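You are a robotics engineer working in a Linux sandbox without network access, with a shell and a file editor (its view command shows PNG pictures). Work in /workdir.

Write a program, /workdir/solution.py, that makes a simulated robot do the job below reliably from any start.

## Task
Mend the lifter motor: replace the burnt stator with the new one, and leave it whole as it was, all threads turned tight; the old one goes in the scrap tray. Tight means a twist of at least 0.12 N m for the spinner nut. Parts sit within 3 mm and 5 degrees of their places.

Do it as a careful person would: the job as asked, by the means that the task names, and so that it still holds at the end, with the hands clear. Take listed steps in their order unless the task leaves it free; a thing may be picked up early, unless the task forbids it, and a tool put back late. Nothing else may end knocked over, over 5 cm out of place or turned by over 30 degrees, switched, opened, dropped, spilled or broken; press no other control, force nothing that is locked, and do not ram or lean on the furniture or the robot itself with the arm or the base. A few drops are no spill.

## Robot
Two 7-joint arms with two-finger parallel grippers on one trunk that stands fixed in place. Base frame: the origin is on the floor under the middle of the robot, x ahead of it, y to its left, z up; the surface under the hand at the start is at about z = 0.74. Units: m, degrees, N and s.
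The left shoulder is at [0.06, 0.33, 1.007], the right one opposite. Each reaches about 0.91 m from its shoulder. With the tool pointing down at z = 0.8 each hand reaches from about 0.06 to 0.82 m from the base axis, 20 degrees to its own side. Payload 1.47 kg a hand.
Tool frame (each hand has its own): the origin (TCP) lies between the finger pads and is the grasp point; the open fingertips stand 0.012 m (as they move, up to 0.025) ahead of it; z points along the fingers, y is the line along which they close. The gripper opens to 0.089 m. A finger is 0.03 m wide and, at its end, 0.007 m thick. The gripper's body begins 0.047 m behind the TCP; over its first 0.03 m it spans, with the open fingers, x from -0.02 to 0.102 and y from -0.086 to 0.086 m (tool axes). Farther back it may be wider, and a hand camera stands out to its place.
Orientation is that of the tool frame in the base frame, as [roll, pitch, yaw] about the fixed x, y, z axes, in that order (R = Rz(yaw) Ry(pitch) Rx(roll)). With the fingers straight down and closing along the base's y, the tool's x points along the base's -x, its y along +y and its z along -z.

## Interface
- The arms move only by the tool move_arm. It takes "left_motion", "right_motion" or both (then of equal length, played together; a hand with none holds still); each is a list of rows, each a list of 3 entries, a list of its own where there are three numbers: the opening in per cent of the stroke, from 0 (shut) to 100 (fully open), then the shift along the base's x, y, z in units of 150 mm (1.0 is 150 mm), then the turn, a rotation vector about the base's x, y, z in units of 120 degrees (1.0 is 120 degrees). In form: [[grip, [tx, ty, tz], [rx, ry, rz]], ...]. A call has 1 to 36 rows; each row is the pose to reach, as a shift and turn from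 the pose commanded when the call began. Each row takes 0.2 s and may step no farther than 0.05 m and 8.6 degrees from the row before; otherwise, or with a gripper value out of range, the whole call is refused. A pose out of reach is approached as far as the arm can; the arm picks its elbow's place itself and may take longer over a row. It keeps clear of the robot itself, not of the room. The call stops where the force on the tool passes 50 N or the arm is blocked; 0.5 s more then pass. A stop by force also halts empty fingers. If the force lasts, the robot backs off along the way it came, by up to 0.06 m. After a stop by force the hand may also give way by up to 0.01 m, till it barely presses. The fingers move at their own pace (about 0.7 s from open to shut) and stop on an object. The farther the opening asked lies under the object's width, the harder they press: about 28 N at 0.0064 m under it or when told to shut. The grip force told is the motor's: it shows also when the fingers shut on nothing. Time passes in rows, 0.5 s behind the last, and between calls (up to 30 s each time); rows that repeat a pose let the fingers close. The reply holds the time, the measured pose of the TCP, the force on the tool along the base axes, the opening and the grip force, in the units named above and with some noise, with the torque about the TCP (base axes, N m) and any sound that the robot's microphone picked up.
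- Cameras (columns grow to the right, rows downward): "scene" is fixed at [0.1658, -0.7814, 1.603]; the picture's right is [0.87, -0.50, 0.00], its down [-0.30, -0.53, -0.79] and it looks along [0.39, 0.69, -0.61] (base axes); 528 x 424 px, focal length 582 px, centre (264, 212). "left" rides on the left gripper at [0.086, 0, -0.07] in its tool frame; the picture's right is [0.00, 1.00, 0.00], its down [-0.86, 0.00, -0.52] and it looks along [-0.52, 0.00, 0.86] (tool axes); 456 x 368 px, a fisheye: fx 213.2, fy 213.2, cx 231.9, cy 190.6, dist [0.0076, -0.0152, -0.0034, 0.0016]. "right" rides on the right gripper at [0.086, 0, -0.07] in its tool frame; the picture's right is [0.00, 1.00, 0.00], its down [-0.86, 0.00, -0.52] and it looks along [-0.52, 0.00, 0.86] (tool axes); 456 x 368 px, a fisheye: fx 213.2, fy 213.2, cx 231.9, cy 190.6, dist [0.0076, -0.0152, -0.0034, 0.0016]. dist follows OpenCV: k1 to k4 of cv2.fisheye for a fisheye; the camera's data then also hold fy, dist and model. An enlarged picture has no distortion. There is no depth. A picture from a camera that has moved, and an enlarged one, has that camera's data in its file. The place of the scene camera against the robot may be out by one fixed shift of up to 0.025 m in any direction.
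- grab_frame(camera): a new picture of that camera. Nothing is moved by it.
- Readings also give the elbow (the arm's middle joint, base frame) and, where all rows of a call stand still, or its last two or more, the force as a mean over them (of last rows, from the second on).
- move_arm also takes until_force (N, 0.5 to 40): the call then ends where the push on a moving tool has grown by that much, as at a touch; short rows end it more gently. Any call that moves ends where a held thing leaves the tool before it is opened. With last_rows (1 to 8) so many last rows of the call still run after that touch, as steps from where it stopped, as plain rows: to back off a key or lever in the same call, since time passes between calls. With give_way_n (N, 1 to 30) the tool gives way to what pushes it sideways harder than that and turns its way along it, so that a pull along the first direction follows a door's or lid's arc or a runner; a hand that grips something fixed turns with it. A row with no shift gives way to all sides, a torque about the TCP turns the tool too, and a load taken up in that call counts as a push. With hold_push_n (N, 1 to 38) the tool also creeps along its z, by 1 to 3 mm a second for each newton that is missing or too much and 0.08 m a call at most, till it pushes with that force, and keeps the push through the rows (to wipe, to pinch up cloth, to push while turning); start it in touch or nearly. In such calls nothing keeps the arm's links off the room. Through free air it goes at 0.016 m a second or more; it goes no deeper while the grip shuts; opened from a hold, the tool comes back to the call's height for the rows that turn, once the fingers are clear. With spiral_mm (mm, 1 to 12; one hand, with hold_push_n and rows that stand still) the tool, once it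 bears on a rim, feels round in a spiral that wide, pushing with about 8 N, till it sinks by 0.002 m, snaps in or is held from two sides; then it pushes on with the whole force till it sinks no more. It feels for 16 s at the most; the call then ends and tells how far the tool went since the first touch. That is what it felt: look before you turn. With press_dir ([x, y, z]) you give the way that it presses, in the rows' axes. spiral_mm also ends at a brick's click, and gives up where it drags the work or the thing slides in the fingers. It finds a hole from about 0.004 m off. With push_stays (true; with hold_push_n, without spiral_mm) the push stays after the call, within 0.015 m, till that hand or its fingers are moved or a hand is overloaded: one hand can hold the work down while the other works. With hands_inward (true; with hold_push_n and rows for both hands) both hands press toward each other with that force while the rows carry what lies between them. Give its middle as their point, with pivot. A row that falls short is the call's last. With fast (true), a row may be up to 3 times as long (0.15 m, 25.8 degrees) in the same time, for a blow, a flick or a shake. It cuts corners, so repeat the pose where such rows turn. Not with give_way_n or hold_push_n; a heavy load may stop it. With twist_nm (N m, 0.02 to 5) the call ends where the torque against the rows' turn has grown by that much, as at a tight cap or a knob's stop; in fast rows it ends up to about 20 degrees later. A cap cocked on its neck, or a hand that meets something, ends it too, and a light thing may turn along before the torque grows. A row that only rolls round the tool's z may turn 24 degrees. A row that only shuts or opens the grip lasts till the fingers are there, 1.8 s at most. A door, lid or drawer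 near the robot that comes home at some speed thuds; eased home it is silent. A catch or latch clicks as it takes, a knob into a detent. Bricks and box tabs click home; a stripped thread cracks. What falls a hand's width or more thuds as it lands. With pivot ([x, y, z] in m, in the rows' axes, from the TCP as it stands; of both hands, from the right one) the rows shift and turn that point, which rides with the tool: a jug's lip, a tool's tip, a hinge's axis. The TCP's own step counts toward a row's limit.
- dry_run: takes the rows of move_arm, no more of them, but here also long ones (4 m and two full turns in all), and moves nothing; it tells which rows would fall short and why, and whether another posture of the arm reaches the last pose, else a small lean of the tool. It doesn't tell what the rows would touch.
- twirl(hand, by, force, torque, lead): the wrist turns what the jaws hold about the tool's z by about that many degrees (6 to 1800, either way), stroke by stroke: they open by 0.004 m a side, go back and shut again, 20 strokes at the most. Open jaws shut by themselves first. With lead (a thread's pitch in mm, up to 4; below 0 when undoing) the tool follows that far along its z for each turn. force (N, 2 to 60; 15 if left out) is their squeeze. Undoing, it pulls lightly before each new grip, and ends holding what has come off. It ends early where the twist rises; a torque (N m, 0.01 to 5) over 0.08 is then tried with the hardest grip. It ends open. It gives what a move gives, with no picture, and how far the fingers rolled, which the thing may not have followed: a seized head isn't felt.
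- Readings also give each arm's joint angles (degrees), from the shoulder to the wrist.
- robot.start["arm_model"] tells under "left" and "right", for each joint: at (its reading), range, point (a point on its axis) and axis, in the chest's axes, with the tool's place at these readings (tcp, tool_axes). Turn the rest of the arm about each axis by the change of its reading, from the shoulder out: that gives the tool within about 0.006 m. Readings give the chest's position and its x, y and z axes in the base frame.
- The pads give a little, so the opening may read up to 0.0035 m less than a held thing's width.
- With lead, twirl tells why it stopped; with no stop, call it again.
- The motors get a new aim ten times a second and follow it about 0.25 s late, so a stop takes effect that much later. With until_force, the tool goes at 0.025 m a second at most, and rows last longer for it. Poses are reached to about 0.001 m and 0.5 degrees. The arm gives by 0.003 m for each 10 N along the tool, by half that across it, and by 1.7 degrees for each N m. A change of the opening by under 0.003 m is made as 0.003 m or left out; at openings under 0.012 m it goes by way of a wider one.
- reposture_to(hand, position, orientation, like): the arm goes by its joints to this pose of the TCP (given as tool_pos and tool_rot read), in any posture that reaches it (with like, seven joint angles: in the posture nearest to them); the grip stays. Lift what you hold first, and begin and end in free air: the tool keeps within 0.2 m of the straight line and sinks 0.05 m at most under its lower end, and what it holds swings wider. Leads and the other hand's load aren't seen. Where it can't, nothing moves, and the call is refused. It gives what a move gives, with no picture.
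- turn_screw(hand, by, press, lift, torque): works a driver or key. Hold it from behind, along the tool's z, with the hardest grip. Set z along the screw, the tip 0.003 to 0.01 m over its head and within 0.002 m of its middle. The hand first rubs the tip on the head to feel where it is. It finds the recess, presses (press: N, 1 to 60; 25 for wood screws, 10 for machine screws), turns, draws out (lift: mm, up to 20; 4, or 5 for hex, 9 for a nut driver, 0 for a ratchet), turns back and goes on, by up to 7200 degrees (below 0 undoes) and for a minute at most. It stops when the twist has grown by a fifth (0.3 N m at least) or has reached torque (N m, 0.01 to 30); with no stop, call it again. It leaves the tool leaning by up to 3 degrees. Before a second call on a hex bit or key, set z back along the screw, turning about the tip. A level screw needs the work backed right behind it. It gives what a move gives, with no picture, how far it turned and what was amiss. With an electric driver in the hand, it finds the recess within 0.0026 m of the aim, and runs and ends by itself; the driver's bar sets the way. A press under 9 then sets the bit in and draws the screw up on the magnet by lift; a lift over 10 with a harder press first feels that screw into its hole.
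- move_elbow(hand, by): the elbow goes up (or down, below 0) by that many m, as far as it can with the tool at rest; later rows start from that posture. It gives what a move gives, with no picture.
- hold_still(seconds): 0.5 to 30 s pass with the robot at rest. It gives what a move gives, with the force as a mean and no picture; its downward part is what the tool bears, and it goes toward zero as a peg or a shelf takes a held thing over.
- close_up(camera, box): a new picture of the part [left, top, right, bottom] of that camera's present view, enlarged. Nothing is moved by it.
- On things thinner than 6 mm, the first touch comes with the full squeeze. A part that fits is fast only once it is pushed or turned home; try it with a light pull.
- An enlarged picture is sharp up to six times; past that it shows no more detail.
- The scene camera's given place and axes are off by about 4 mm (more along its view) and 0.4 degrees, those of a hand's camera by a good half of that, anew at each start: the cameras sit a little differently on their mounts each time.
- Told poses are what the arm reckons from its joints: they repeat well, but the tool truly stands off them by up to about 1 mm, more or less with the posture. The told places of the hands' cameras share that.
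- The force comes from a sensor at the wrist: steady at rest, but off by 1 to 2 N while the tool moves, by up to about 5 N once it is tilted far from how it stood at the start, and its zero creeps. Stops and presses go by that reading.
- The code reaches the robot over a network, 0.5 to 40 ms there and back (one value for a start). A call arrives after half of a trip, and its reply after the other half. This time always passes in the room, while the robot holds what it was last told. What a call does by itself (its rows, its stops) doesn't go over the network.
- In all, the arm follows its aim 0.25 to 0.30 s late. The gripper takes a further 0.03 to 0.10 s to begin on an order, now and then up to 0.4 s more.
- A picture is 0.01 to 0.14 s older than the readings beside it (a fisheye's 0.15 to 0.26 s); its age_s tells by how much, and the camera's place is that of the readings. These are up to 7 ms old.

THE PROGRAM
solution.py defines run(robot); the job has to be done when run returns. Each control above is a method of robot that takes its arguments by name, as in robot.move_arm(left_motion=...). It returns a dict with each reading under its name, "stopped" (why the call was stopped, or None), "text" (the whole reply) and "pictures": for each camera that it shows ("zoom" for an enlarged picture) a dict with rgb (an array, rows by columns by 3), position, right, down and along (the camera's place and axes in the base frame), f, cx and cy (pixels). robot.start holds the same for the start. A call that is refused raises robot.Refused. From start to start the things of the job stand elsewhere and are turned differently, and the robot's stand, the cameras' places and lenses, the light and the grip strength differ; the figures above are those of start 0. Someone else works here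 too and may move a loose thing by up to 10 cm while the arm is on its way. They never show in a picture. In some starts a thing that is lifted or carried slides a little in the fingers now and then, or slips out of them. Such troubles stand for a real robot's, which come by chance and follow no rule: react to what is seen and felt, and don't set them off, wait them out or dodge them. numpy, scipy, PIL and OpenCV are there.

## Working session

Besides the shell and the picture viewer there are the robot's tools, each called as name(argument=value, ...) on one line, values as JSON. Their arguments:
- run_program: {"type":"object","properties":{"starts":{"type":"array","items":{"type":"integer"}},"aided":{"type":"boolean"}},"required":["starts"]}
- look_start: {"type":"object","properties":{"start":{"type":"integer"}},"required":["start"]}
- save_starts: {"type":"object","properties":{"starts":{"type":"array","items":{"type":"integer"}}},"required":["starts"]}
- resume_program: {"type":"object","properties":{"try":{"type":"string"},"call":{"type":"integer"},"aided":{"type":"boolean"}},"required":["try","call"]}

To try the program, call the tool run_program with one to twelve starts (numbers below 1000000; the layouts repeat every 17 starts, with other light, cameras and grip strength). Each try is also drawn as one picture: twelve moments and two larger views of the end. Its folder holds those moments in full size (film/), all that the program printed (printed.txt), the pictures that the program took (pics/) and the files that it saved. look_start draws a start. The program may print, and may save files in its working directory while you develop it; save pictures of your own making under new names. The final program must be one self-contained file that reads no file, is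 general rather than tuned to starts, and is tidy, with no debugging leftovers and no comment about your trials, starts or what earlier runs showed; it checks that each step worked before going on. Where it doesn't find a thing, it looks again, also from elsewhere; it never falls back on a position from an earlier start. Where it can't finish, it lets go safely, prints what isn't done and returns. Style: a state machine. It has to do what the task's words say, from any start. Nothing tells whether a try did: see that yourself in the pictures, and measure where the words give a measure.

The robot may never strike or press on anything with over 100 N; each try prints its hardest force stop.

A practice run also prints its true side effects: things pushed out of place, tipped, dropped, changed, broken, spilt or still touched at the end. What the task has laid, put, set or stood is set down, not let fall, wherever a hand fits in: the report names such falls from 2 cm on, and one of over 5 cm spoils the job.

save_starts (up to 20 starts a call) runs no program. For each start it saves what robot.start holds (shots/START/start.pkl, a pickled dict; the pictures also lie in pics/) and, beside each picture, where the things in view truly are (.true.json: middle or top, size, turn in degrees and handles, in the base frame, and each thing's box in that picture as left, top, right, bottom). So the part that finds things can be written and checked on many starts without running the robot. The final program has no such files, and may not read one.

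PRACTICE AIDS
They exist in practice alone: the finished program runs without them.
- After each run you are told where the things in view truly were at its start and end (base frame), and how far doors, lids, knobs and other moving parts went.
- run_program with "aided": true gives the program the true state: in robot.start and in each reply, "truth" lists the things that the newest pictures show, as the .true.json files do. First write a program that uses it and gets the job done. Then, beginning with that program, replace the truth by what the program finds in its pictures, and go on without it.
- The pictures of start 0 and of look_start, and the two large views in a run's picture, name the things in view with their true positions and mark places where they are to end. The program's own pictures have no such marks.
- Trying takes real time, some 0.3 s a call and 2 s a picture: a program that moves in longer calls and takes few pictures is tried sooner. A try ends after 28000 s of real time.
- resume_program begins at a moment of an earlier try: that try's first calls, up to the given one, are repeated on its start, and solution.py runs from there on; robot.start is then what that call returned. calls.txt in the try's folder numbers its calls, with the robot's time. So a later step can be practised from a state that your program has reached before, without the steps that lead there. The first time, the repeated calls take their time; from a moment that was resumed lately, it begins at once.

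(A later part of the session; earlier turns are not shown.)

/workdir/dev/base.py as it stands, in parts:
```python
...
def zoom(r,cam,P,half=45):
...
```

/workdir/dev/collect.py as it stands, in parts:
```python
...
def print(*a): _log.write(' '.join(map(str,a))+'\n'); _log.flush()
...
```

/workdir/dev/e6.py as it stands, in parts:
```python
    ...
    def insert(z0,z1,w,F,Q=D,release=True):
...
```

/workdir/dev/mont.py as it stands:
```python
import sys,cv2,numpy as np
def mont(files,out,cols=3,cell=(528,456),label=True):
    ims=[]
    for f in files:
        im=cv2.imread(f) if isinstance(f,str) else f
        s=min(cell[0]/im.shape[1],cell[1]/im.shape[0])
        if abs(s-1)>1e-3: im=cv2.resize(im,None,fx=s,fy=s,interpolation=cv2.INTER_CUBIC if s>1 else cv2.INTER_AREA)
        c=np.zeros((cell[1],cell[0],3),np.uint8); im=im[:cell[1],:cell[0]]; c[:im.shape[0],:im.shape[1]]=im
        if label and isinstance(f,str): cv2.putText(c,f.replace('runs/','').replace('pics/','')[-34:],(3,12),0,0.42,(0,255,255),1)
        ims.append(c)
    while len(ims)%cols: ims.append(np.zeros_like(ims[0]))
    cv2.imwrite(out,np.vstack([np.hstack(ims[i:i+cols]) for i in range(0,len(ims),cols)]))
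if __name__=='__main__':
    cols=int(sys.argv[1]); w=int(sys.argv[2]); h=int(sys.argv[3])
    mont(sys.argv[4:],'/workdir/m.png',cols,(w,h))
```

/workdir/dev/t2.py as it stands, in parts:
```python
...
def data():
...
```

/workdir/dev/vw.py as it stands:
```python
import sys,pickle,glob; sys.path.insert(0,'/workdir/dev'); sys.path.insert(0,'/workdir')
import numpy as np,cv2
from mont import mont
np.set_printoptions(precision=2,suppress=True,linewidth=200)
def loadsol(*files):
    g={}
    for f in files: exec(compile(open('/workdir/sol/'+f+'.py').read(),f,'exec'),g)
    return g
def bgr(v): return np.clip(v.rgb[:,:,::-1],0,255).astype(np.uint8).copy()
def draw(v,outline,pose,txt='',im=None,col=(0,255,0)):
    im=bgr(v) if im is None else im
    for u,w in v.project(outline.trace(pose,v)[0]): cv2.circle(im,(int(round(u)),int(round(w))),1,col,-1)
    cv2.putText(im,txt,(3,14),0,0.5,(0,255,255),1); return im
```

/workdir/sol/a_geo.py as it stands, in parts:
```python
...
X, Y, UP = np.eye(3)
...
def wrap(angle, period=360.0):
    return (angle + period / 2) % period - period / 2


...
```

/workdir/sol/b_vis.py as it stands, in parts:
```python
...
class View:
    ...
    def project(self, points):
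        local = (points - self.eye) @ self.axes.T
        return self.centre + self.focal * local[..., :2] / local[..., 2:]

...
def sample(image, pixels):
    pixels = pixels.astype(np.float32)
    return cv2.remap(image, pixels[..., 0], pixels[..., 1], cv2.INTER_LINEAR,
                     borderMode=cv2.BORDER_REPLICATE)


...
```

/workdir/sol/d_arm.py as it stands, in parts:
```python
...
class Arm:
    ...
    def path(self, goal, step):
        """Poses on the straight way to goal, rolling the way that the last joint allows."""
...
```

View /workdir/m.png

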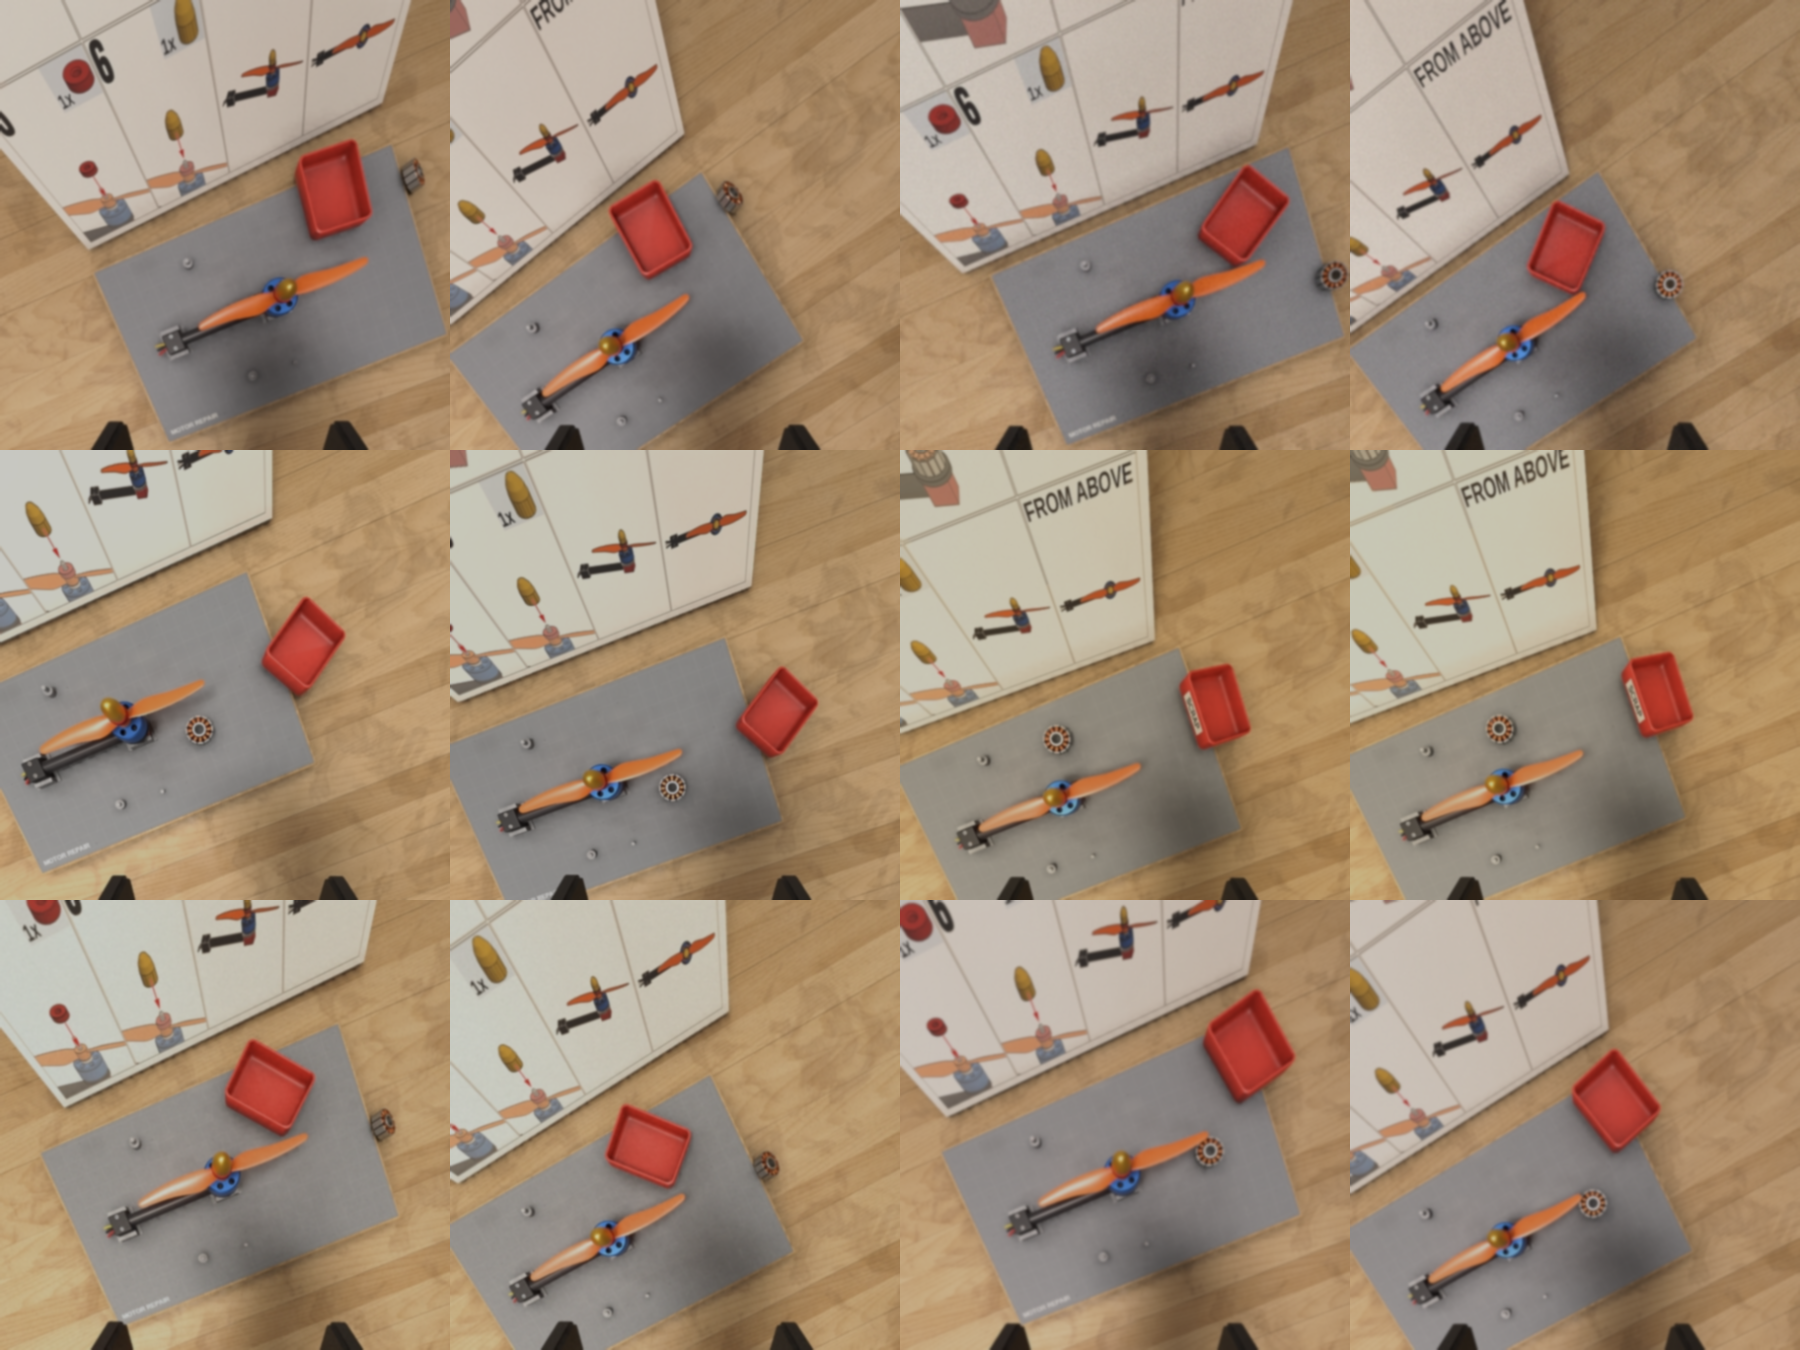

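```bash
cd /workdir/dev; cat > t3.py <<'E'
from t2 import *
ims=[]
def hs(v,P,r):
    g=np.array([P+[a,b,0] for a in np.linspace(-r,r,9) for b in np.linspace(-r,r,9)])
    c=sample(v.rgb,v.project(g)[None]); h=cv2.cvtColor(c,cv2.COLOR_RGB2HSV)[0]
    return '%4.0f %.2f %3.0f|'%(np.median(wrap(h[:,0]-90)+90),np.median(h[:,1]),np.median(h[:,2]))
print('nut bell prop tray wood board')
for nm,V,T in data():
    M=np.array(T['motor bell']['centre'])*[1,1,0]
    for v in V:
        if v.tag=='wide':
            print(nm[4:].ljust(8),hs(v,M+.83*UP,.004),hs(v,M+[-.02,0,.79],.004),hs(v,M+[0,-.05,.808],.004),hs(v,M+[0,.05,.808],.004),hs(v,np.array(T['scrap tray']['centre']),.015),hs(v,M+[0.05,-.29,.74],.015),hs(v,M+[0.05,.13,.754],.01))
    for v in V:
        if v.tag in('stator','tray') and v.side=='left': ims.append(bgr(v))
mont(ims[:14],'/workdir/m.png',6,(300,300))
E
python t3.py
```

```text
nut bell prop tray wood board
start4     37 0.78 131|  217 0.32  91|   22 0.76 203|   21 0.74 199|    4 0.71 180|   32 0.41 166|   -2 0.03 136|
start4     36 0.79 127|  214 0.33  99|   21 0.77 204|   23 0.55 206|    4 0.68 189|   32 0.40 175|    0 0.03 143|
start0     36 0.78 128|  219 0.06  88|   21 0.75 204|   20 0.77 198|    4 0.72 174|   32 0.41 162|  -20 0.03 132|
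start0     36 0.77 127|  216 0.11 102|   20 0.78 205|   21 0.59 214|    4 0.70 179|   32 0.40 168|  -22 0.03 139|
start1     37 0.78 135|  219 0.60  94|   26 0.68 200|   30 0.38 200|    5 0.69 198|   22 0.46 181|   29 0.03 146|
start1     38 0.78 134|  213 0.49 102|   25 0.73 200|   26 0.53 199|    5 0.69 186|   32 0.43 173|   30 0.03 139|
start11    39 0.74 158|  198 0.13 122|   23 0.69 200|   26 0.51 199|    6 0.78 177|   34 0.47 171|   39 0.13 151|
start11    39 0.77 152|  205 0.41 132|   25 0.64 200|   31 0.37 199|    6 0.77 179|   34 0.47 177|   39 0.13 153|
start13    39 0.78 154|  219 0.42  91|   24 0.64 199|   29 0.29 199|    6 0.69 193|   34 0.41 184|   32 0.06 149|
start13    38 0.76 154|  211 0.35 110|   23 0.65 200|   26 0.43 199|    6 0.67 195|   34 0.41 186|   30 0.06 150|
start3     36 0.79 144|  221 0.29  84|   22 0.70 202|   24 0.45 201|    5 0.73 184|   31 0.41 173|    9 0.04 144|
start3     37 0.77 132|  213 0.22 108|   22 0.69 202|   24 0.53 201|    4 0.70 186|   31 0.40 176|    9 0.04 146|
start9     34 0.80 140|   19 0.11  84|   23 0.72 199|   22 0.70 198|    5 0.69 200|   30 0.44 190|   19 0.09 145|
start9     36 0.77 141|  211 0.13 106|   22 0.73 200|   23 0.60 199|    5 0.71 194|   30 0.44 186|   18 0.09 142|
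```

View /workdir/m.png

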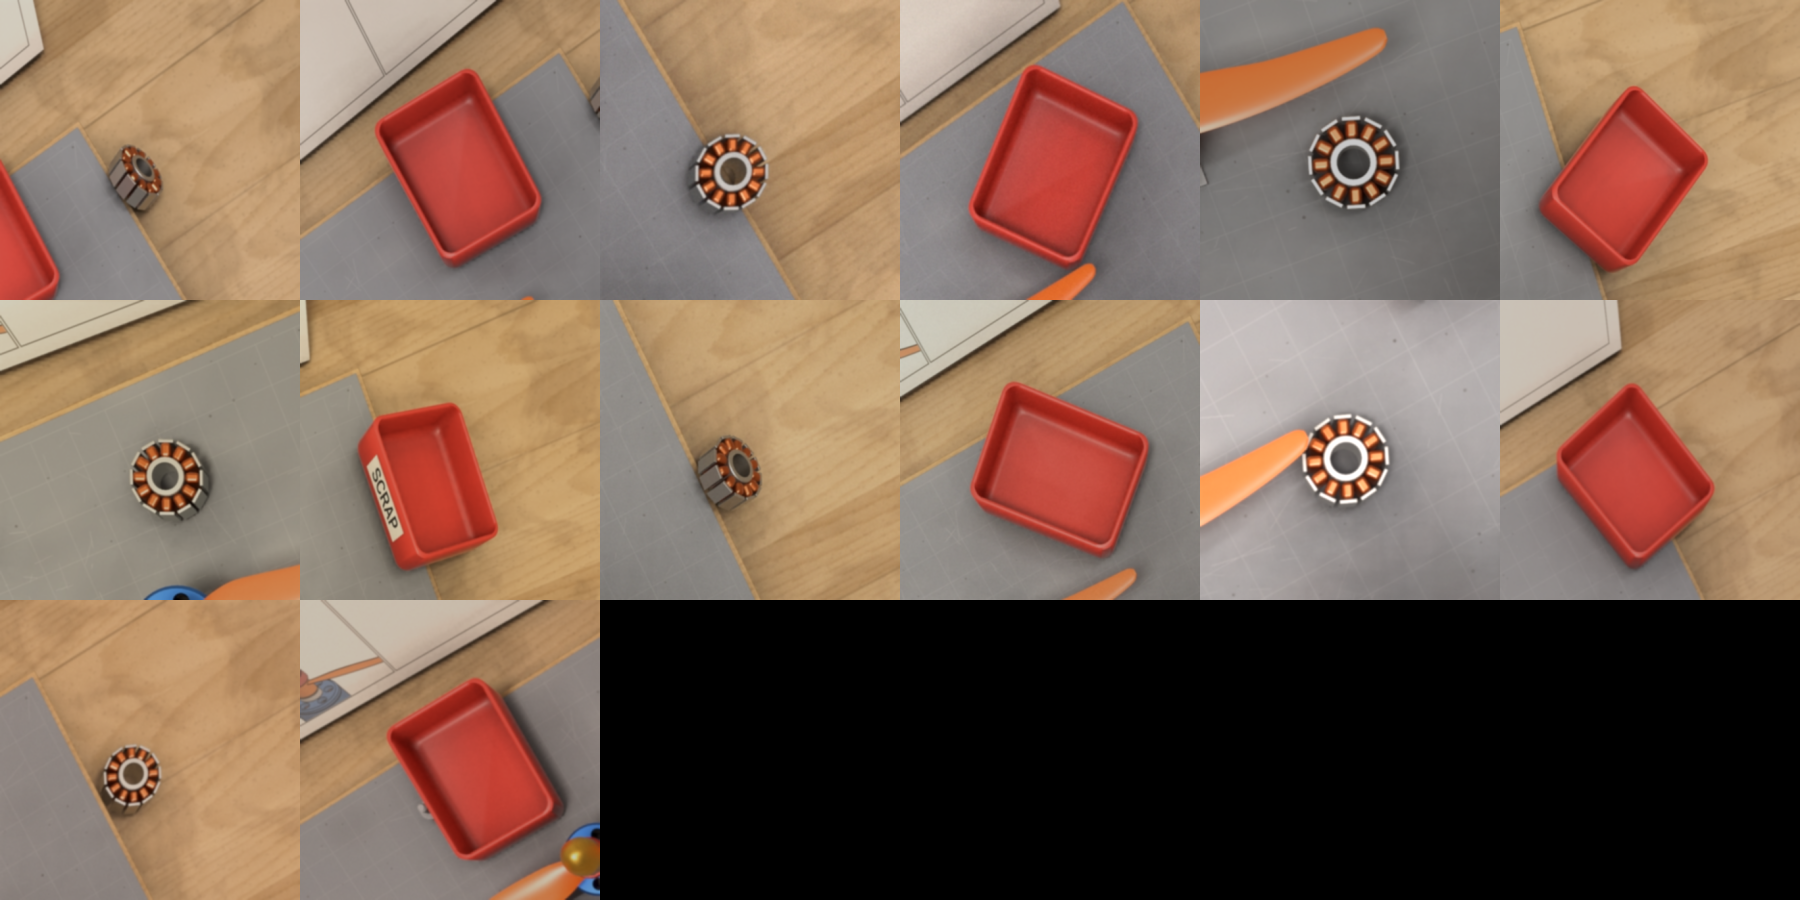

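```bash
cd /workdir; grep -n "" runs/007_start6/printed.txt | cut -c1-220 | tail -45; echo; cut -c1-220 runs/008_start6/printed.txt | tail -30; grep -i -h "twirl\|roll" runs/004_start6/printed.txt | cut -c1-400 | head
```

```text
24:     propeller washer [0.595, 0.069, 0.757] -90.0 0
25:     motor bell [0.642, 0.13, 0.845] -90.0 0
26:     spinner nut [0.551, 0.071, 0.766] -106.0 0
27:     burnt stator [0.641, 0.13, 0.785] -89.0 0
28:     motor boom [0.641, 0.195, 0.774] -90.0 0
29:put 321.4 L [0.6427, 0.2, 0.7961] [0.5, -0.3, 1.3] R [0.5554, -0.004, 0.7829] [-179.9, -45.2, 36.9] [1.2, -1.9, 0.8] 0.0417 stopped in row 16 (right hand): the force on the tool changed by as much as was asked; the co
30:     new stator [0.728, 0.141, 0.761] 150.0 0
31:     lifter propeller [0.694, 0.129, 0.759] -87.0 0
32:     propeller washer [0.595, 0.069, 0.757] -90.0 0
33:     motor bell [0.562, -0.001, 0.777] -90.0 0
34:     spinner nut [0.551, 0.071, 0.766] -106.0 0
35:     burnt stator [0.641, 0.13, 0.785] -89.0 0
36:     motor boom [0.641, 0.195, 0.774] -90.0 0
37:above 325.3 L [0.643, 0.2002, 0.7967] [0.6, 0.5, 1.3] R [0.6343, 0.1252, 0.8663] [179.8, -45.0, 37.3] [0.1, -2.6, -1.4] 0.0507 None None
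38:down 328.4 L [0.6427, 0.1998, 0.7963] [-0.5, -0.5, 1.3] R [0.6355, 0.1263, 0.8087] [-179.6, -44.8, 36.7] [0.9, -2.1, 0.1] 0.0507 None None
39:shut 330.1 L [0.6427, 0.1998, 0.7963] [-0.3, -0.5, 0.9] R [0.6355, 0.1262, 0.8085] [-179.6, -44.8, 36.7] [0.7, -1.9, 0.2] 0.0344 None None
40:lift 331.1 L [0.6428, 0.1998, 0.7963] [-0.3, -0.3, 0.9] R [0.6352, 0.1262, 0.8091] [179.8, -45.0, 37.2] [0.6, -2.0, 0.2] 0.0344 None None
41:lift 332.8 L [0.6427, 0.1998, 0.7963] [-0.5, -0.2, 0.8] R [0.6336, 0.1263, 0.8109] [179.8, -45.1, 37.2] [1.9, -2.2, -0.2] 0.0344 None None
42:lift 333.8 L [0.6427, 0.1998, 0.7963] [-0.2, -0.4, 0.6] R [0.6341, 0.126, 0.8129] [179.8, -45.0, 37.2] [0.6, -2.1, -0.5] 0.0344 None None
43:lift 334.7 L [0.6428, 0.1998, 0.7963] [0.0, -0.6, 0.6] R [0.635, 0.1263, 0.8138] [-179.5, -44.8, 36.2] [0.8, -1.8, -0.2] 0.0344 None None
44:lift 335.7 L [0.6428, 0.1998, 0.7963] [0.0, -0.3, 0.7] R [0.6347, 0.1262, 0.8151] [179.9, -45.0, 37.2] [0.8, -1.7, -0.2] 0.0344 None None
45:lift 336.6 L [0.6428, 0.1998, 0.7963] [0.0, -0.3, 0.7] R [0.6347, 0.1263, 0.8173] [179.8, -45.0, 37.2] [1.1, -2.2, -0.3] 0.0344 None None
46:lift 337.6 L [0.6427, 0.1998, 0.7963] [-0.5, -0.3, 1.0] R [0.6342, 0.1256, 0.8183] [179.9, -45.0, 37.1] [0.8, -1.4, -0.3] 0.0344 None None
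47:lift 338.5 L [0.6428, 0.1999, 0.7965] [0.0, 0.0, 0.8] R [0.6352, 0.126, 0.819] [-179.7, -45.4, 36.9] [0.2, -1.9, -0.2] 0.0344 None None
48:lift 339.6 L [0.6427, 0.1998, 0.7963] [0.1, -0.3, 0.6] R [0.6346, 0.1257, 0.8213] [-180.0, -45.0, 37.1] [0.5, -1.8, -0.4] 0.0344 None None
49:lift 340.6 L [0.6428, 0.1998, 0.7963] [-0.2, -0.4, 0.8] R [0.6347, 0.1256, 0.8234] [-180.0, -45.0, 37.1] [1.0, -2.3, -0.4] 0.0344 None None
50:lift 341.5 L [0.6428, 0.1998, 0.7963] [-0.4, -0.2, 0.8] R [0.6345, 0.1271, 0.8243] [-180.0, -45.0, 36.6] [0.9, -2.2, -0.5] 0.0344 None None
51:lift 342.5 L [0.6428, 0.1998, 0.7963] [-0.3, -0.4, 0.6] R [0.6352, 0.1255, 0.8251] [179.9, -45.0, 37.1] [0.9, -2.3, -0.4] 0.0344 None None
52:lift 343.4 L [0.6428, 0.1998, 0.7963] [-0.3, -0.4, 0.8] R [0.6342, 0.1259, 0.8276] [180.0, -45.0, 37.1] [0.9, -2.4, -0.3] 0.0344 None None
53:lift 344.4 L [0.6428, 0.1998, 0.7963] [0.0, -0.6, 0.7] R [0.6349, 0.1255, 0.8288] [180.0, -45.0, 37.1] [0.9, -2.4, -0.4] 0.0344 None None
54:up 345.3 L [0.6428, 0.1999, 0.7963] [-0.1, -0.4, 0.6] R [0.6347, 0.1264, 0.8482] [180.0, -45.0, 37.1] [1.0, -2.2, -0.2] 0.0344 None None
55:     new stator [0.728, 0.141, 0.761] 150.0 0
56:     lifter propeller [0.694, 0.129, 0.759] -87.0 0
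57:     propeller washer [0.595, 0.069, 0.757] -90.0 0
58:     motor bell [0.562, -0.001, 0.777] -90.0 0
59:     spinner nut [0.551, 0.071, 0.766] -106.0 0
60:     burnt stator [0.641, 0.129, 0.825] -89.0 0
61:     motor boom [0.641, 0.195, 0.774] -90.0 0
62:put 350.6 L [0.6425, 0.1999, 0.7962] [-0.5, 0.0, 0.7] R [0.6344, -0.0037, 0.7849] [179.8, -45.2, 37.4] [0.8, -2.3, 0.6] 0.0344 stopped in row 12 (right hand): the force on the tool changed by as much as was asked; the
63:     new stator [0.728, 0.141, 0.761] 150.0 0
64:     lifter propeller [0.694, 0.129, 0.759] -87.0 0
65:     propeller washer [0.595, 0.069, 0.757] -90.0 0
66:     spinner nut [0.551, 0.071, 0.766] -106.0 0
67:     burnt stator [0.641, 0.0, 0.761] -89.0 0
68:     motor boom [0.641, 0.195, 0.774] -90.0 0

     motor boom [0.637, 0.194, 0.774] -90.0 0
down t 460.5 [0.5945, 0.0683, 0.7796] [180.0, 0.0, 89.9] F [-0.3, 0.1, -0.2] T [-0.03, -0.03, 0.01] gap 0.0339 gf 0.0 stop None
shut t 461.5 [0.5947, 0.0685, 0.7805] [179.9, 0.0, 89.9] F [-0.5, 0.0, 0.1] T [-0.02, -0.07, 0.0] gap 0.0221 gf 27.9 stop None
in t 468.7 [0.6414, 0.13, 0.853] [179.9, -0.1, 90.3] F [-0.6, 0.0, 0.7] T [0.0, -0.03, 0.01] gap 0.0221 gf 28.1 stop stopped in row 7 (left hand): the force on the tool changed by as much as was asked; the commanded pose
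time: 485.9 | left_tool_pos: [0.6402, 0.1295, 0.8532] | left_tool_rot: [179.8, 0.4, 90.3] | left_wrist_force: [0.9, -1.6, 6.1] | left_mean force: [-0.59, 0.31, 6.04] | left_wrist_torque: [-0.05, -0.05, 0.02] | left_finge
     new stator [0.637, 0.129, 0.785] 149.0 1
     lifter propeller [0.69, 0.128, 0.759] -87.0 0
     propeller washer [0.64, 0.129, 0.83] -90.0 1
     motor bell [0.636, 0.128, 0.804] -89.0 1
     spinner nut [0.547, 0.069, 0.766] -106.0 0
     burnt stator [0.637, -0.002, 0.761] -89.0 0
     motor boom [0.637, 0.194, 0.775] -90.0 1
     new stator [0.637, 0.129, 0.785] 149.0 0
     lifter propeller [0.69, 0.128, 0.759] -87.0 0
     propeller washer [0.726, 0.148, 0.757] 30.0 180
     motor bell [0.637, 0.128, 0.804] -89.0 0
     spinner nut [0.547, 0.069, 0.766] -106.0 0
     burnt stator [0.637, -0.002, 0.761] -89.0 0
     motor boom [0.637, 0.194, 0.774] -90.0 0
down t 493.1 [0.5508, 0.0702, 0.7804] [-180.0, -0.2, 89.7] F [-0.5, -0.1, 0.1] T [-0.01, -0.06, 0.01] gap 0.0308 gf 0.0 stop None
shut t 494.0 [0.551, 0.0706, 0.7813] [-180.0, -0.2, 89.8] F [-0.2, -0.1, 0.1] T [-0.01, -0.03, 0.0] gap 0.0196 gf 27.9 stop None
in t 501.9 [0.6411, 0.1295, 0.854] [180.0, 0.3, 90.2] F [-0.7, 0.0, 0.7] T [-0.01, -0.05, 0.01] gap 0.0196 gf 28.1 stop stopped in row 9 (left hand): the force on the tool changed by as much as was asked; the commanded p
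time: 519.1 | left_tool_pos: [0.6384, 0.1285, 0.8543] | left_tool_rot: [179.6, -0.1, 89.8] | left_wrist_force: [0.8, 0.0, 4.8] | left_mean force: [-0.25, 0.16, 4.95] | left_wrist_torque: [0.0, -0.03, 0.0] | left_finger_g
     new stator [0.636, 0.129, 0.785] 149.0 2
     lifter propeller [0.69, 0.128, 0.759] -87.0 0
     propeller washer [0.726, 0.148, 0.757] 30.0 180
     motor bell [0.635, 0.128, 0.804] -89.0 2
     spinner nut [0.638, 0.127, 0.84] -105.0 0
     burnt stator [0.637, -0.002, 0.761] -89.0 0
     motor boom [0.636, 0.194, 0.775] -90.0 2
fingers rolled: -180.0
```

```bash
cd /workdir; grep -v "^  " runs/008_start6/printed.txt | cut -c1-260 | head -40; echo; grep -v "^  " runs/007_start6/printed.txt | cut -c1-200 | head -22; grep -v "^  " runs/005_start6/printed.txt | cut -c1-300 | head -12; cat dev/e6.py | head -50
```

```text
down t 376.2 [0.7277, 0.1407, 0.7814] [-180.0, -0.1, -179.9] F [-0.3, -0.3, 0.0] T [0.04, -0.04, 0.0] gap 0.0448 gf 0.1 stop None
shut t 377.4 [0.7278, 0.1405, 0.7816] [-180.0, -0.1, -179.9] F [-0.3, -0.7, 0.4] T [0.06, -0.07, 0.0] gap 0.0347 gf 28.2 stop None
in t 386.6 [0.6412, 0.1294, 0.8055] [179.9, -0.2, 179.9] F [-0.3, -0.2, 0.5] T [0.01, -0.05, 0.0] gap 0.0347 gf 28.0 stop stopped in row 24 (left hand): the force on the tool changed by as much as was asked; the commanded pose now lies on the row's line, as fa
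time: 394.2 | left_tool_pos: [0.6379, 0.1292, 0.8051] | left_tool_rot: [179.9, 1.0, 179.9] | left_wrist_force: [-0.9, -0.4, 1.4] | left_mean force: [-1.86, -0.18, 7.23] | left_wrist_torque: [0.0, 0.0, 0.01] | left_finger_gap: 0.0347 | left_grasp_force: 27.8 | 
down t 403.8 [0.562, -0.0008, 0.7829] [-179.8, 0.1, 90.1] F [-0.2, -0.2, 0.0] T [0.02, -0.03, 0.0] gap 0.0535 gf 0.1 stop None
shut t 405.3 [0.5619, -0.0009, 0.7833] [-179.8, 0.1, 89.9] F [-0.4, -0.1, 0.0] T [0.0, -0.06, 0.0] gap 0.042 gf 28.1 stop None
in t 413.8 [0.6397, 0.1297, 0.8121] [-179.9, 0.1, 89.9] F [-1.5, -0.5, 0.1] T [0.04, 0.0, 0.0] gap 0.042 gf 27.9 stop stopped in row 19 (left hand): the force on the tool changed by as much as was asked; the commanded pose now lies on the row's line, as far al
time: 422.9 | left_tool_pos: [0.636, 0.1287, 0.8042] | left_tool_rot: [178.2, -0.1, 90.2] | left_wrist_force: [-1.1, -0.1, 1.2] | left_mean force: [-2.31, 0.16, 9.07] | left_wrist_torque: [-0.09, 0.0, 0.0] | left_finger_gap: 0.042 | left_grasp_force: 27.8 | le
down t 429.3 [0.6944, 0.129, 0.7901] [179.9, -0.1, 90.1] F [0.0, 0.5, 0.6] T [-0.03, 0.0, -0.02] gap 0.03 gf 0.0 stop stopped in row 1 (left hand): the force on the tool changed by as much as was asked; the commanded pose now lies on the row's line, as far alo
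shut t 430.5 [0.6944, 0.1289, 0.7901] [179.9, -0.1, 90.1] F [-0.3, 0.0, 0.3] T [0.0, -0.03, 0.0] gap 0.0 gf 22.2 stop None
in t 436.5 [0.6415, 0.1304, 0.8515] [180.0, -0.1, 90.2] F [-0.8, -0.1, 0.6] T [0.01, -0.05, 0.0] gap 0.0 gf 22.2 stop stopped in row 9 (left hand): the force on the tool changed by as much as was asked; the commanded pose now lies on the row's line, as far alo
time: 453.6 | left_tool_pos: [0.6419, 0.1306, 0.8514] | left_tool_rot: [-179.8, 0.3, 90.8] | left_wrist_force: [-2.0, -3.8, 7.4] | left_mean force: [-0.64, -0.06, 6.11] | left_wrist_torque: [-0.09, 0.0, 0.03] | left_finger_gap: 0.0 | left_grasp_force: 21.9 | l
down t 460.5 [0.5945, 0.0683, 0.7796] [180.0, 0.0, 89.9] F [-0.3, 0.1, -0.2] T [-0.03, -0.03, 0.01] gap 0.0339 gf 0.0 stop None
shut t 461.5 [0.5947, 0.0685, 0.7805] [179.9, 0.0, 89.9] F [-0.5, 0.0, 0.1] T [-0.02, -0.07, 0.0] gap 0.0221 gf 27.9 stop None
in t 468.7 [0.6414, 0.13, 0.853] [179.9, -0.1, 90.3] F [-0.6, 0.0, 0.7] T [0.0, -0.03, 0.01] gap 0.0221 gf 28.1 stop stopped in row 7 (left hand): the force on the tool changed by as much as was asked; the commanded pose now lies on the row's line, as far alon
time: 485.9 | left_tool_pos: [0.6402, 0.1295, 0.8532] | left_tool_rot: [179.8, 0.4, 90.3] | left_wrist_force: [0.9, -1.6, 6.1] | left_mean force: [-0.59, 0.31, 6.04] | left_wrist_torque: [-0.05, -0.05, 0.02] | left_finger_gap: 0.0221 | left_grasp_force: 27.7 |
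down t 493.1 [0.5508, 0.0702, 0.7804] [-180.0, -0.2, 89.7] F [-0.5, -0.1, 0.1] T [-0.01, -0.06, 0.01] gap 0.0308 gf 0.0 stop None
shut t 494.0 [0.551, 0.0706, 0.7813] [-180.0, -0.2, 89.8] F [-0.2, -0.1, 0.1] T [-0.01, -0.03, 0.0] gap 0.0196 gf 27.9 stop None
in t 501.9 [0.6411, 0.1295, 0.854] [180.0, 0.3, 90.2] F [-0.7, 0.0, 0.7] T [-0.01, -0.05, 0.01] gap 0.0196 gf 28.1 stop stopped in row 9 (left hand): the force on the tool changed by as much as was asked; the commanded pose now lies on the row's line, as far a
time: 519.1 | left_tool_pos: [0.6384, 0.1285, 0.8543] | left_tool_rot: [179.6, -0.1, 89.8] | left_wrist_force: [0.8, 0.0, 4.8] | left_mean force: [-0.25, 0.16, 4.95] | left_wrist_torque: [0.0, -0.03, 0.0] | left_finger_gap: 0.0196 | left_grasp_force: 27.2 | le

touch t 284.9 [0.6401, 0.1998, 0.7961] [180.0, -0.1, 90.0] F [-0.6, -0.1, 0.8] T [0.01, 0.02, -0.01] gap 0.0 gf 21.3 stop stopped in row 10 (left hand): the force on the tool changed by as much as was
time: 286.8 | left_tool_pos: [0.6412, 0.1997, 0.7951] | left_tool_rot: [179.8, 0.0, 90.0] | left_wrist_force: [-13.3, 2.0, 24.8] | left_mean force: [-10.72, 1.63, 20.26] | left_still pressing with: 25
time: 292.8 | right_tool_pos: [0.5496, -0.0004, 0.9286] | right_tool_rot: [-180.0, -44.9, 36.7] | right_wrist_force: [1.1, -2.3, 0.0] | right_wrist_torque: [0.23, 0.11, 0.25] | right_finger_gap: 0.088
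above 294.3 L [0.6419, 0.1993, 0.7962] [-3.6, -0.4, 3.8] R [0.625, 0.1083, 0.8784] [179.8, -44.4, 36.7] [1.1, -2.3, 0.6] 0.058 stopped in row 4 (right hand): the force on the tool passed its limit at 
down 297.8 L [0.6422, 0.1993, 0.7963] [-3.1, -0.1, 3.9] R [0.6345, 0.126, 0.8093] [-179.6, -45.1, 36.7] [1.1, -2.2, 0.4] 0.058 None None
shut 298.7 L [0.6424, 0.1994, 0.7963] [-2.4, -0.2, 3.8] R [0.6346, 0.1263, 0.8094] [-179.5, -45.2, 36.7] [0.8, -1.8, 0.2] 0.0417 None None
lift 299.7 L [0.6424, 0.1995, 0.7964] [-2.8, -0.1, 4.0] R [0.6346, 0.1265, 0.8098] [180.0, -44.8, 37.2] [-0.4, -1.2, -3.3] 0.0417 None None
lift 300.6 L [0.6424, 0.1995, 0.7974] [-3.5, 0.0, 5.9] R [0.6348, 0.1269, 0.8117] [179.5, -44.6, 37.5] [0.2, 0.3, -8.0] 0.0417 None None
lift 301.7 L [0.6429, 0.1999, 0.796] [0.0, -0.5, 2.3] R [0.636, 0.1255, 0.82] [-179.5, -45.5, 36.5] [-1.2, -1.8, 2.4] 0.0417 None None
lift 302.7 L [0.6429, 0.2, 0.796] [0.0, -0.2, 2.3] R [0.6349, 0.1265, 0.814] [179.6, -45.0, 37.2] [0.4, -1.9, -0.6] 0.0417 None None
lift 304.4 L [0.6428, 0.2, 0.796] [0.2, -0.3, 3.6] R [0.635, 0.1259, 0.8182] [-179.6, -44.9, 36.7] [0.1, -0.8, 0.7] 0.0417 None None
lift 305.4 L [0.6427, 0.2, 0.796] [-0.1, -0.3, 3.6] R [0.6349, 0.1259, 0.8183] [179.8, -45.1, 37.1] [0.8, -1.3, 0.5] 0.0417 None None
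lift 307.1 L [0.6427, 0.2, 0.796] [-0.1, -0.3, 3.6] R [0.6356, 0.126, 0.8223] [179.7, -45.1, 37.2] [0.9, -2.0, -0.3] 0.0417 None None
lift 308.1 L [0.6427, 0.2, 0.796] [-0.1, -0.2, 3.7] R [0.6347, 0.1267, 0.8223] [-179.6, -44.9, 36.7] [1.0, -1.9, -0.4] 0.0417 None None
lift 309.0 L [0.6427, 0.2, 0.796] [-0.1, -0.2, 3.6] R [0.6353, 0.1259, 0.8231] [179.7, -45.1, 37.2] [1.0, -2.0, -0.3] 0.0417 None None
lift 310.0 L [0.6427, 0.2, 0.796] [-0.1, -0.1, 3.5] R [0.6342, 0.1266, 0.8262] [179.7, -45.1, 37.2] [1.0, -2.1, -0.2] 0.0417 None None
lift 310.9 L [0.6427, 0.2, 0.796] [-0.2, -0.2, 3.8] R [0.6354, 0.1261, 0.8264] [-179.6, -44.9, 36.7] [1.1, -2.0, -0.4] 0.0417 None None
lift 311.9 L [0.6427, 0.2, 0.796] [-0.1, -0.2, 3.7] R [0.6356, 0.127, 0.8283] [-179.6, -44.8, 36.7] [1.0, -2.0, -0.4] 0.0417 None None
lift 312.8 L [0.6427, 0.2, 0.796] [-0.2, -0.1, 3.7] R [0.6349, 0.126, 0.8301] [179.7, -45.0, 37.2] [0.9, -2.1, -0.4] 0.0417 None None
lift 313.8 L [0.6427, 0.2, 0.796] [-0.1, -0.2, 3.8] R [0.635, 0.126, 0.831] [179.7, -45.0, 37.2] [0.8, -2.1, -0.5] 0.0417 None None
up 315.3 L [0.6427, 0.2, 0.796] [-0.2, -0.1, 4.0] R [0.6359, 0.1263, 0.8505] [-179.6, -45.1, 36.7] [1.0, -2.1, -0.2] 0.0417 None None
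put 321.4 L [0.6427, 0.2, 0.7961] [0.5, -0.3, 1.3] R [0.5554, -0.004, 0.7829] [-179.9, -45.2, 36.9] [1.2, -1.9, 0.8] 0.0417 stopped in row 16 (right hand): the force on the tool changed by as much as 
time: 82.4 | left_tool_pos: [0.6396, 0.1292, 0.8468] | left_tool_rot: [179.7, 0.2, 89.7] | left_wrist_force: [-0.1, -0.1, 0.1] | left_mean force: [-0.09, -0.1, -0.1] | left_wrist_torque: [0.02, -0.01, 0.0] | left_finger_gap: 0.0297 | left_grasp_force: 0.1 | fingers rolled: -360.0 | strokes: 3
time: 115.6 | left_tool_pos: [0.6394, 0.1303, 0.8482] | left_tool_rot: [179.5, 0.3, 89.6] | left_wrist_force: [-0.1, -0.2, -0.2] | left_mean force: [-0.12, -0.24, -0.09] | left_wrist_torque: [0.02, -0.02, 0.0] | left_finger_gap: 0.0297 | left_grasp_force: 0.0 | fingers rolled: -360.0 | strokes: 3
time: 149.3 | left_tool_pos: [0.6392, 0.1298, 0.8497] | left_tool_rot: [179.2, -0.1, 89.5] | left_wrist_force: [0.0, -0.1, 0.1] | left_mean force: [0.06, -0.27, -0.08] | left_wrist_torque: [0.02, 0.0, 0.0] | left_finger_gap: 0.0297 | left_grasp_force: 0.1 | fingers rolled: -360.0 | strokes: 3
time: 183.2 | left_tool_pos: [0.6394, 0.129, 0.8506] | left_tool_rot: [179.5, -0.6, 89.9] | left_wrist_force: [0.2, 0.0, 0.1] | left_mean force: [0.11, -0.14, -0.18] | left_wrist_torque: [0.0, 0.03, 0.0] | left_finger_gap: 0.0297 | left_grasp_force: 0.0 | fingers rolled: -360.0 | strokes: 3
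time: 216.4 | left_tool_pos: [0.6392, 0.1291, 0.8524] | left_tool_rot: [179.7, -0.5, 89.9] | left_wrist_force: [-0.1, -0.2, -0.2] | left_mean force: [-0.13, -0.1, -0.2] | left_wrist_torque: [0.02, -0.01, 0.0] | left_finger_gap: 0.0297 | left_grasp_force: 0.0 | fingers rolled: -360.0 | strokes: 3
time: 234.1 | left_tool_pos: [0.6388, 0.1295, 0.8588] | left_tool_rot: [179.7, -0.2, 159.9] | left_wrist_force: [0.2, 0.0, -0.2] | left_wrist_torque: [0.01, 0.03, 0.0] | left_finger_gap: 0.0196 | left_grasp_force: 27.9 | fingers rolled: -250.0 | strokes: 2 | stopped: it has come off its thread and i
up t 235.9 [0.6387, 0.1299, 0.8885] [179.7, -0.2, 159.9] F [0.1, -0.1, -0.4] T [0.01, 0.01, 0.01] gap 0.0196 gf 17.1 stop None
(0, 0, 0) [0.6387, 0.1298, 0.8884] [179.7, -0.2, 159.9] 236.9
(0, 0, 0) [0.6387, 0.1298, 0.8884] [179.7, -0.2, 159.9] 237.8
(0, 0, 0) [0.6387, 0.1298, 0.8884] [179.7, -0.2, 159.9] 238.8
(0, 0, 0) [0.6387, 0.1298, 0.8884] [179.7, -0.2, 159.9] 239.7
(0.0005, 0, 0) [0.6396, 0.1292, 0.8886] [179.7, -0.2, 159.9] 240.7
def run(robot):
    r=R(robot); r.scene=r.call('grab_frame',camera='scene')['pictures']['scene']
    M=np.array([0.641,0.13,0.0]); Z=np.array([0,0,1.]); D=down(-90); h='left'
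    def take(P,z,w,Q=D,extra=0.012):
        P=np.array([P[0],P[1],0])
        r.go(h,r.pose(h)[0]*[1,1,0]+0.875*Z,Q); r.go(h,P+0.875*Z,Q)
        r.go(h,P+(z+0.03)*Z,Q,grip=pct(w+extra)); zoom(r,h,P+(z-0.02)*Z,35)
        r.go(h,P+z*Z,Q,until_force=5); r.brief(h,'down')
        r.go(h,grip=0); r.brief(h,'shut'); zoom(r,h,P+(z-0.02)*Z,40)
        r.go(h,P+0.875*Z,Q)
    def insert(z0,z1,w,F,Q=D,release=True):
        r.go(h,M+0.875*Z,Q); r.go(h,M+(z0+0.02)*Z,Q); zoom(r,h,M+(z0-0.02)*Z,45)
        r.go(h,M+z0*Z,Q)
        r.go(h,M+(z1-0.003)*Z,Q,step=0.001,until_force=4); r.brief(h,'in')
        rep=r.go(h,hold=5,hold_push_n=F,spiral_mm=3); print(short(rep))
        zoom(r,h,M+(z1-0.02)*Z,40)
        truth(r.call('grab_frame',camera='scene'))
        if release:
            r.go(h,grip=pct(w+0.012)); r.go(h,M+0.875*Z,Q)
            truth(r.call('grab_frame',camera='scene')); zoom(r,h,M+0.8*Z,35)
    take((0.728,0.141),0.782,0.035,down(0),0.01)
    insert(0.826,0.806,0.035,10,down(0))
    take((0.562,-0.001),0.783,0.042)
    insert(0.828,0.810,0.042,20)
    take((0.694,0.129),0.780,0.018)
    insert(0.856,0.829,0.018,6)
    take((0.595,0.069),0.780,0.022)
    insert(0.856,0.839,0.022,6)
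    take((0.551,0.071),0.781,0.02)
    insert(0.858,0.851,0.02,5,release=False)
```

```bash
cd /workdir; ls runs/008_start6/pics | head -50; python - <<'E'
import sys,glob; sys.path.insert(0,'dev')
from mont import mont
f=sorted(glob.glob('runs/008_start6/pics/*zoom.png'))[:6]+sorted(glob.glob('runs/007_start6/pics/*zoom.png'))[:6]
mont(f+[ 'shots/%d/pics/000_scene.png'%k for k in (1,8,10,14)],'m.png',4,(440,400))
E
```

```text
231_zoom.json
231_zoom.png
232_scene.json
232_scene.png
236_left.json
236_left.png
237_zoom.json
237_zoom.png
240_left.json
240_left.png
241_zoom.json
241_zoom.png
245_left.json
245_left.png
246_zoom.json
246_zoom.png
251_left.json
251_left.png
252_zoom.json
252_zoom.png
253_scene.json
253_scene.png
256_scene.json
256_scene.png
257_left.json
257_left.png
258_zoom.json
258_zoom.png
262_left.json
262_left.png
263_zoom.json
263_zoom.png
266_left.json
266_left.png
267_zoom.json
267_zoom.png
271_left.json
271_left.png
272_zoom.json
272_zoom.png
277_left.json
277_left.png
278_zoom.json
278_zoom.png
279_scene.json
279_scene.png
282_scene.json
282_scene.png
283_left.json
283_left.png
```

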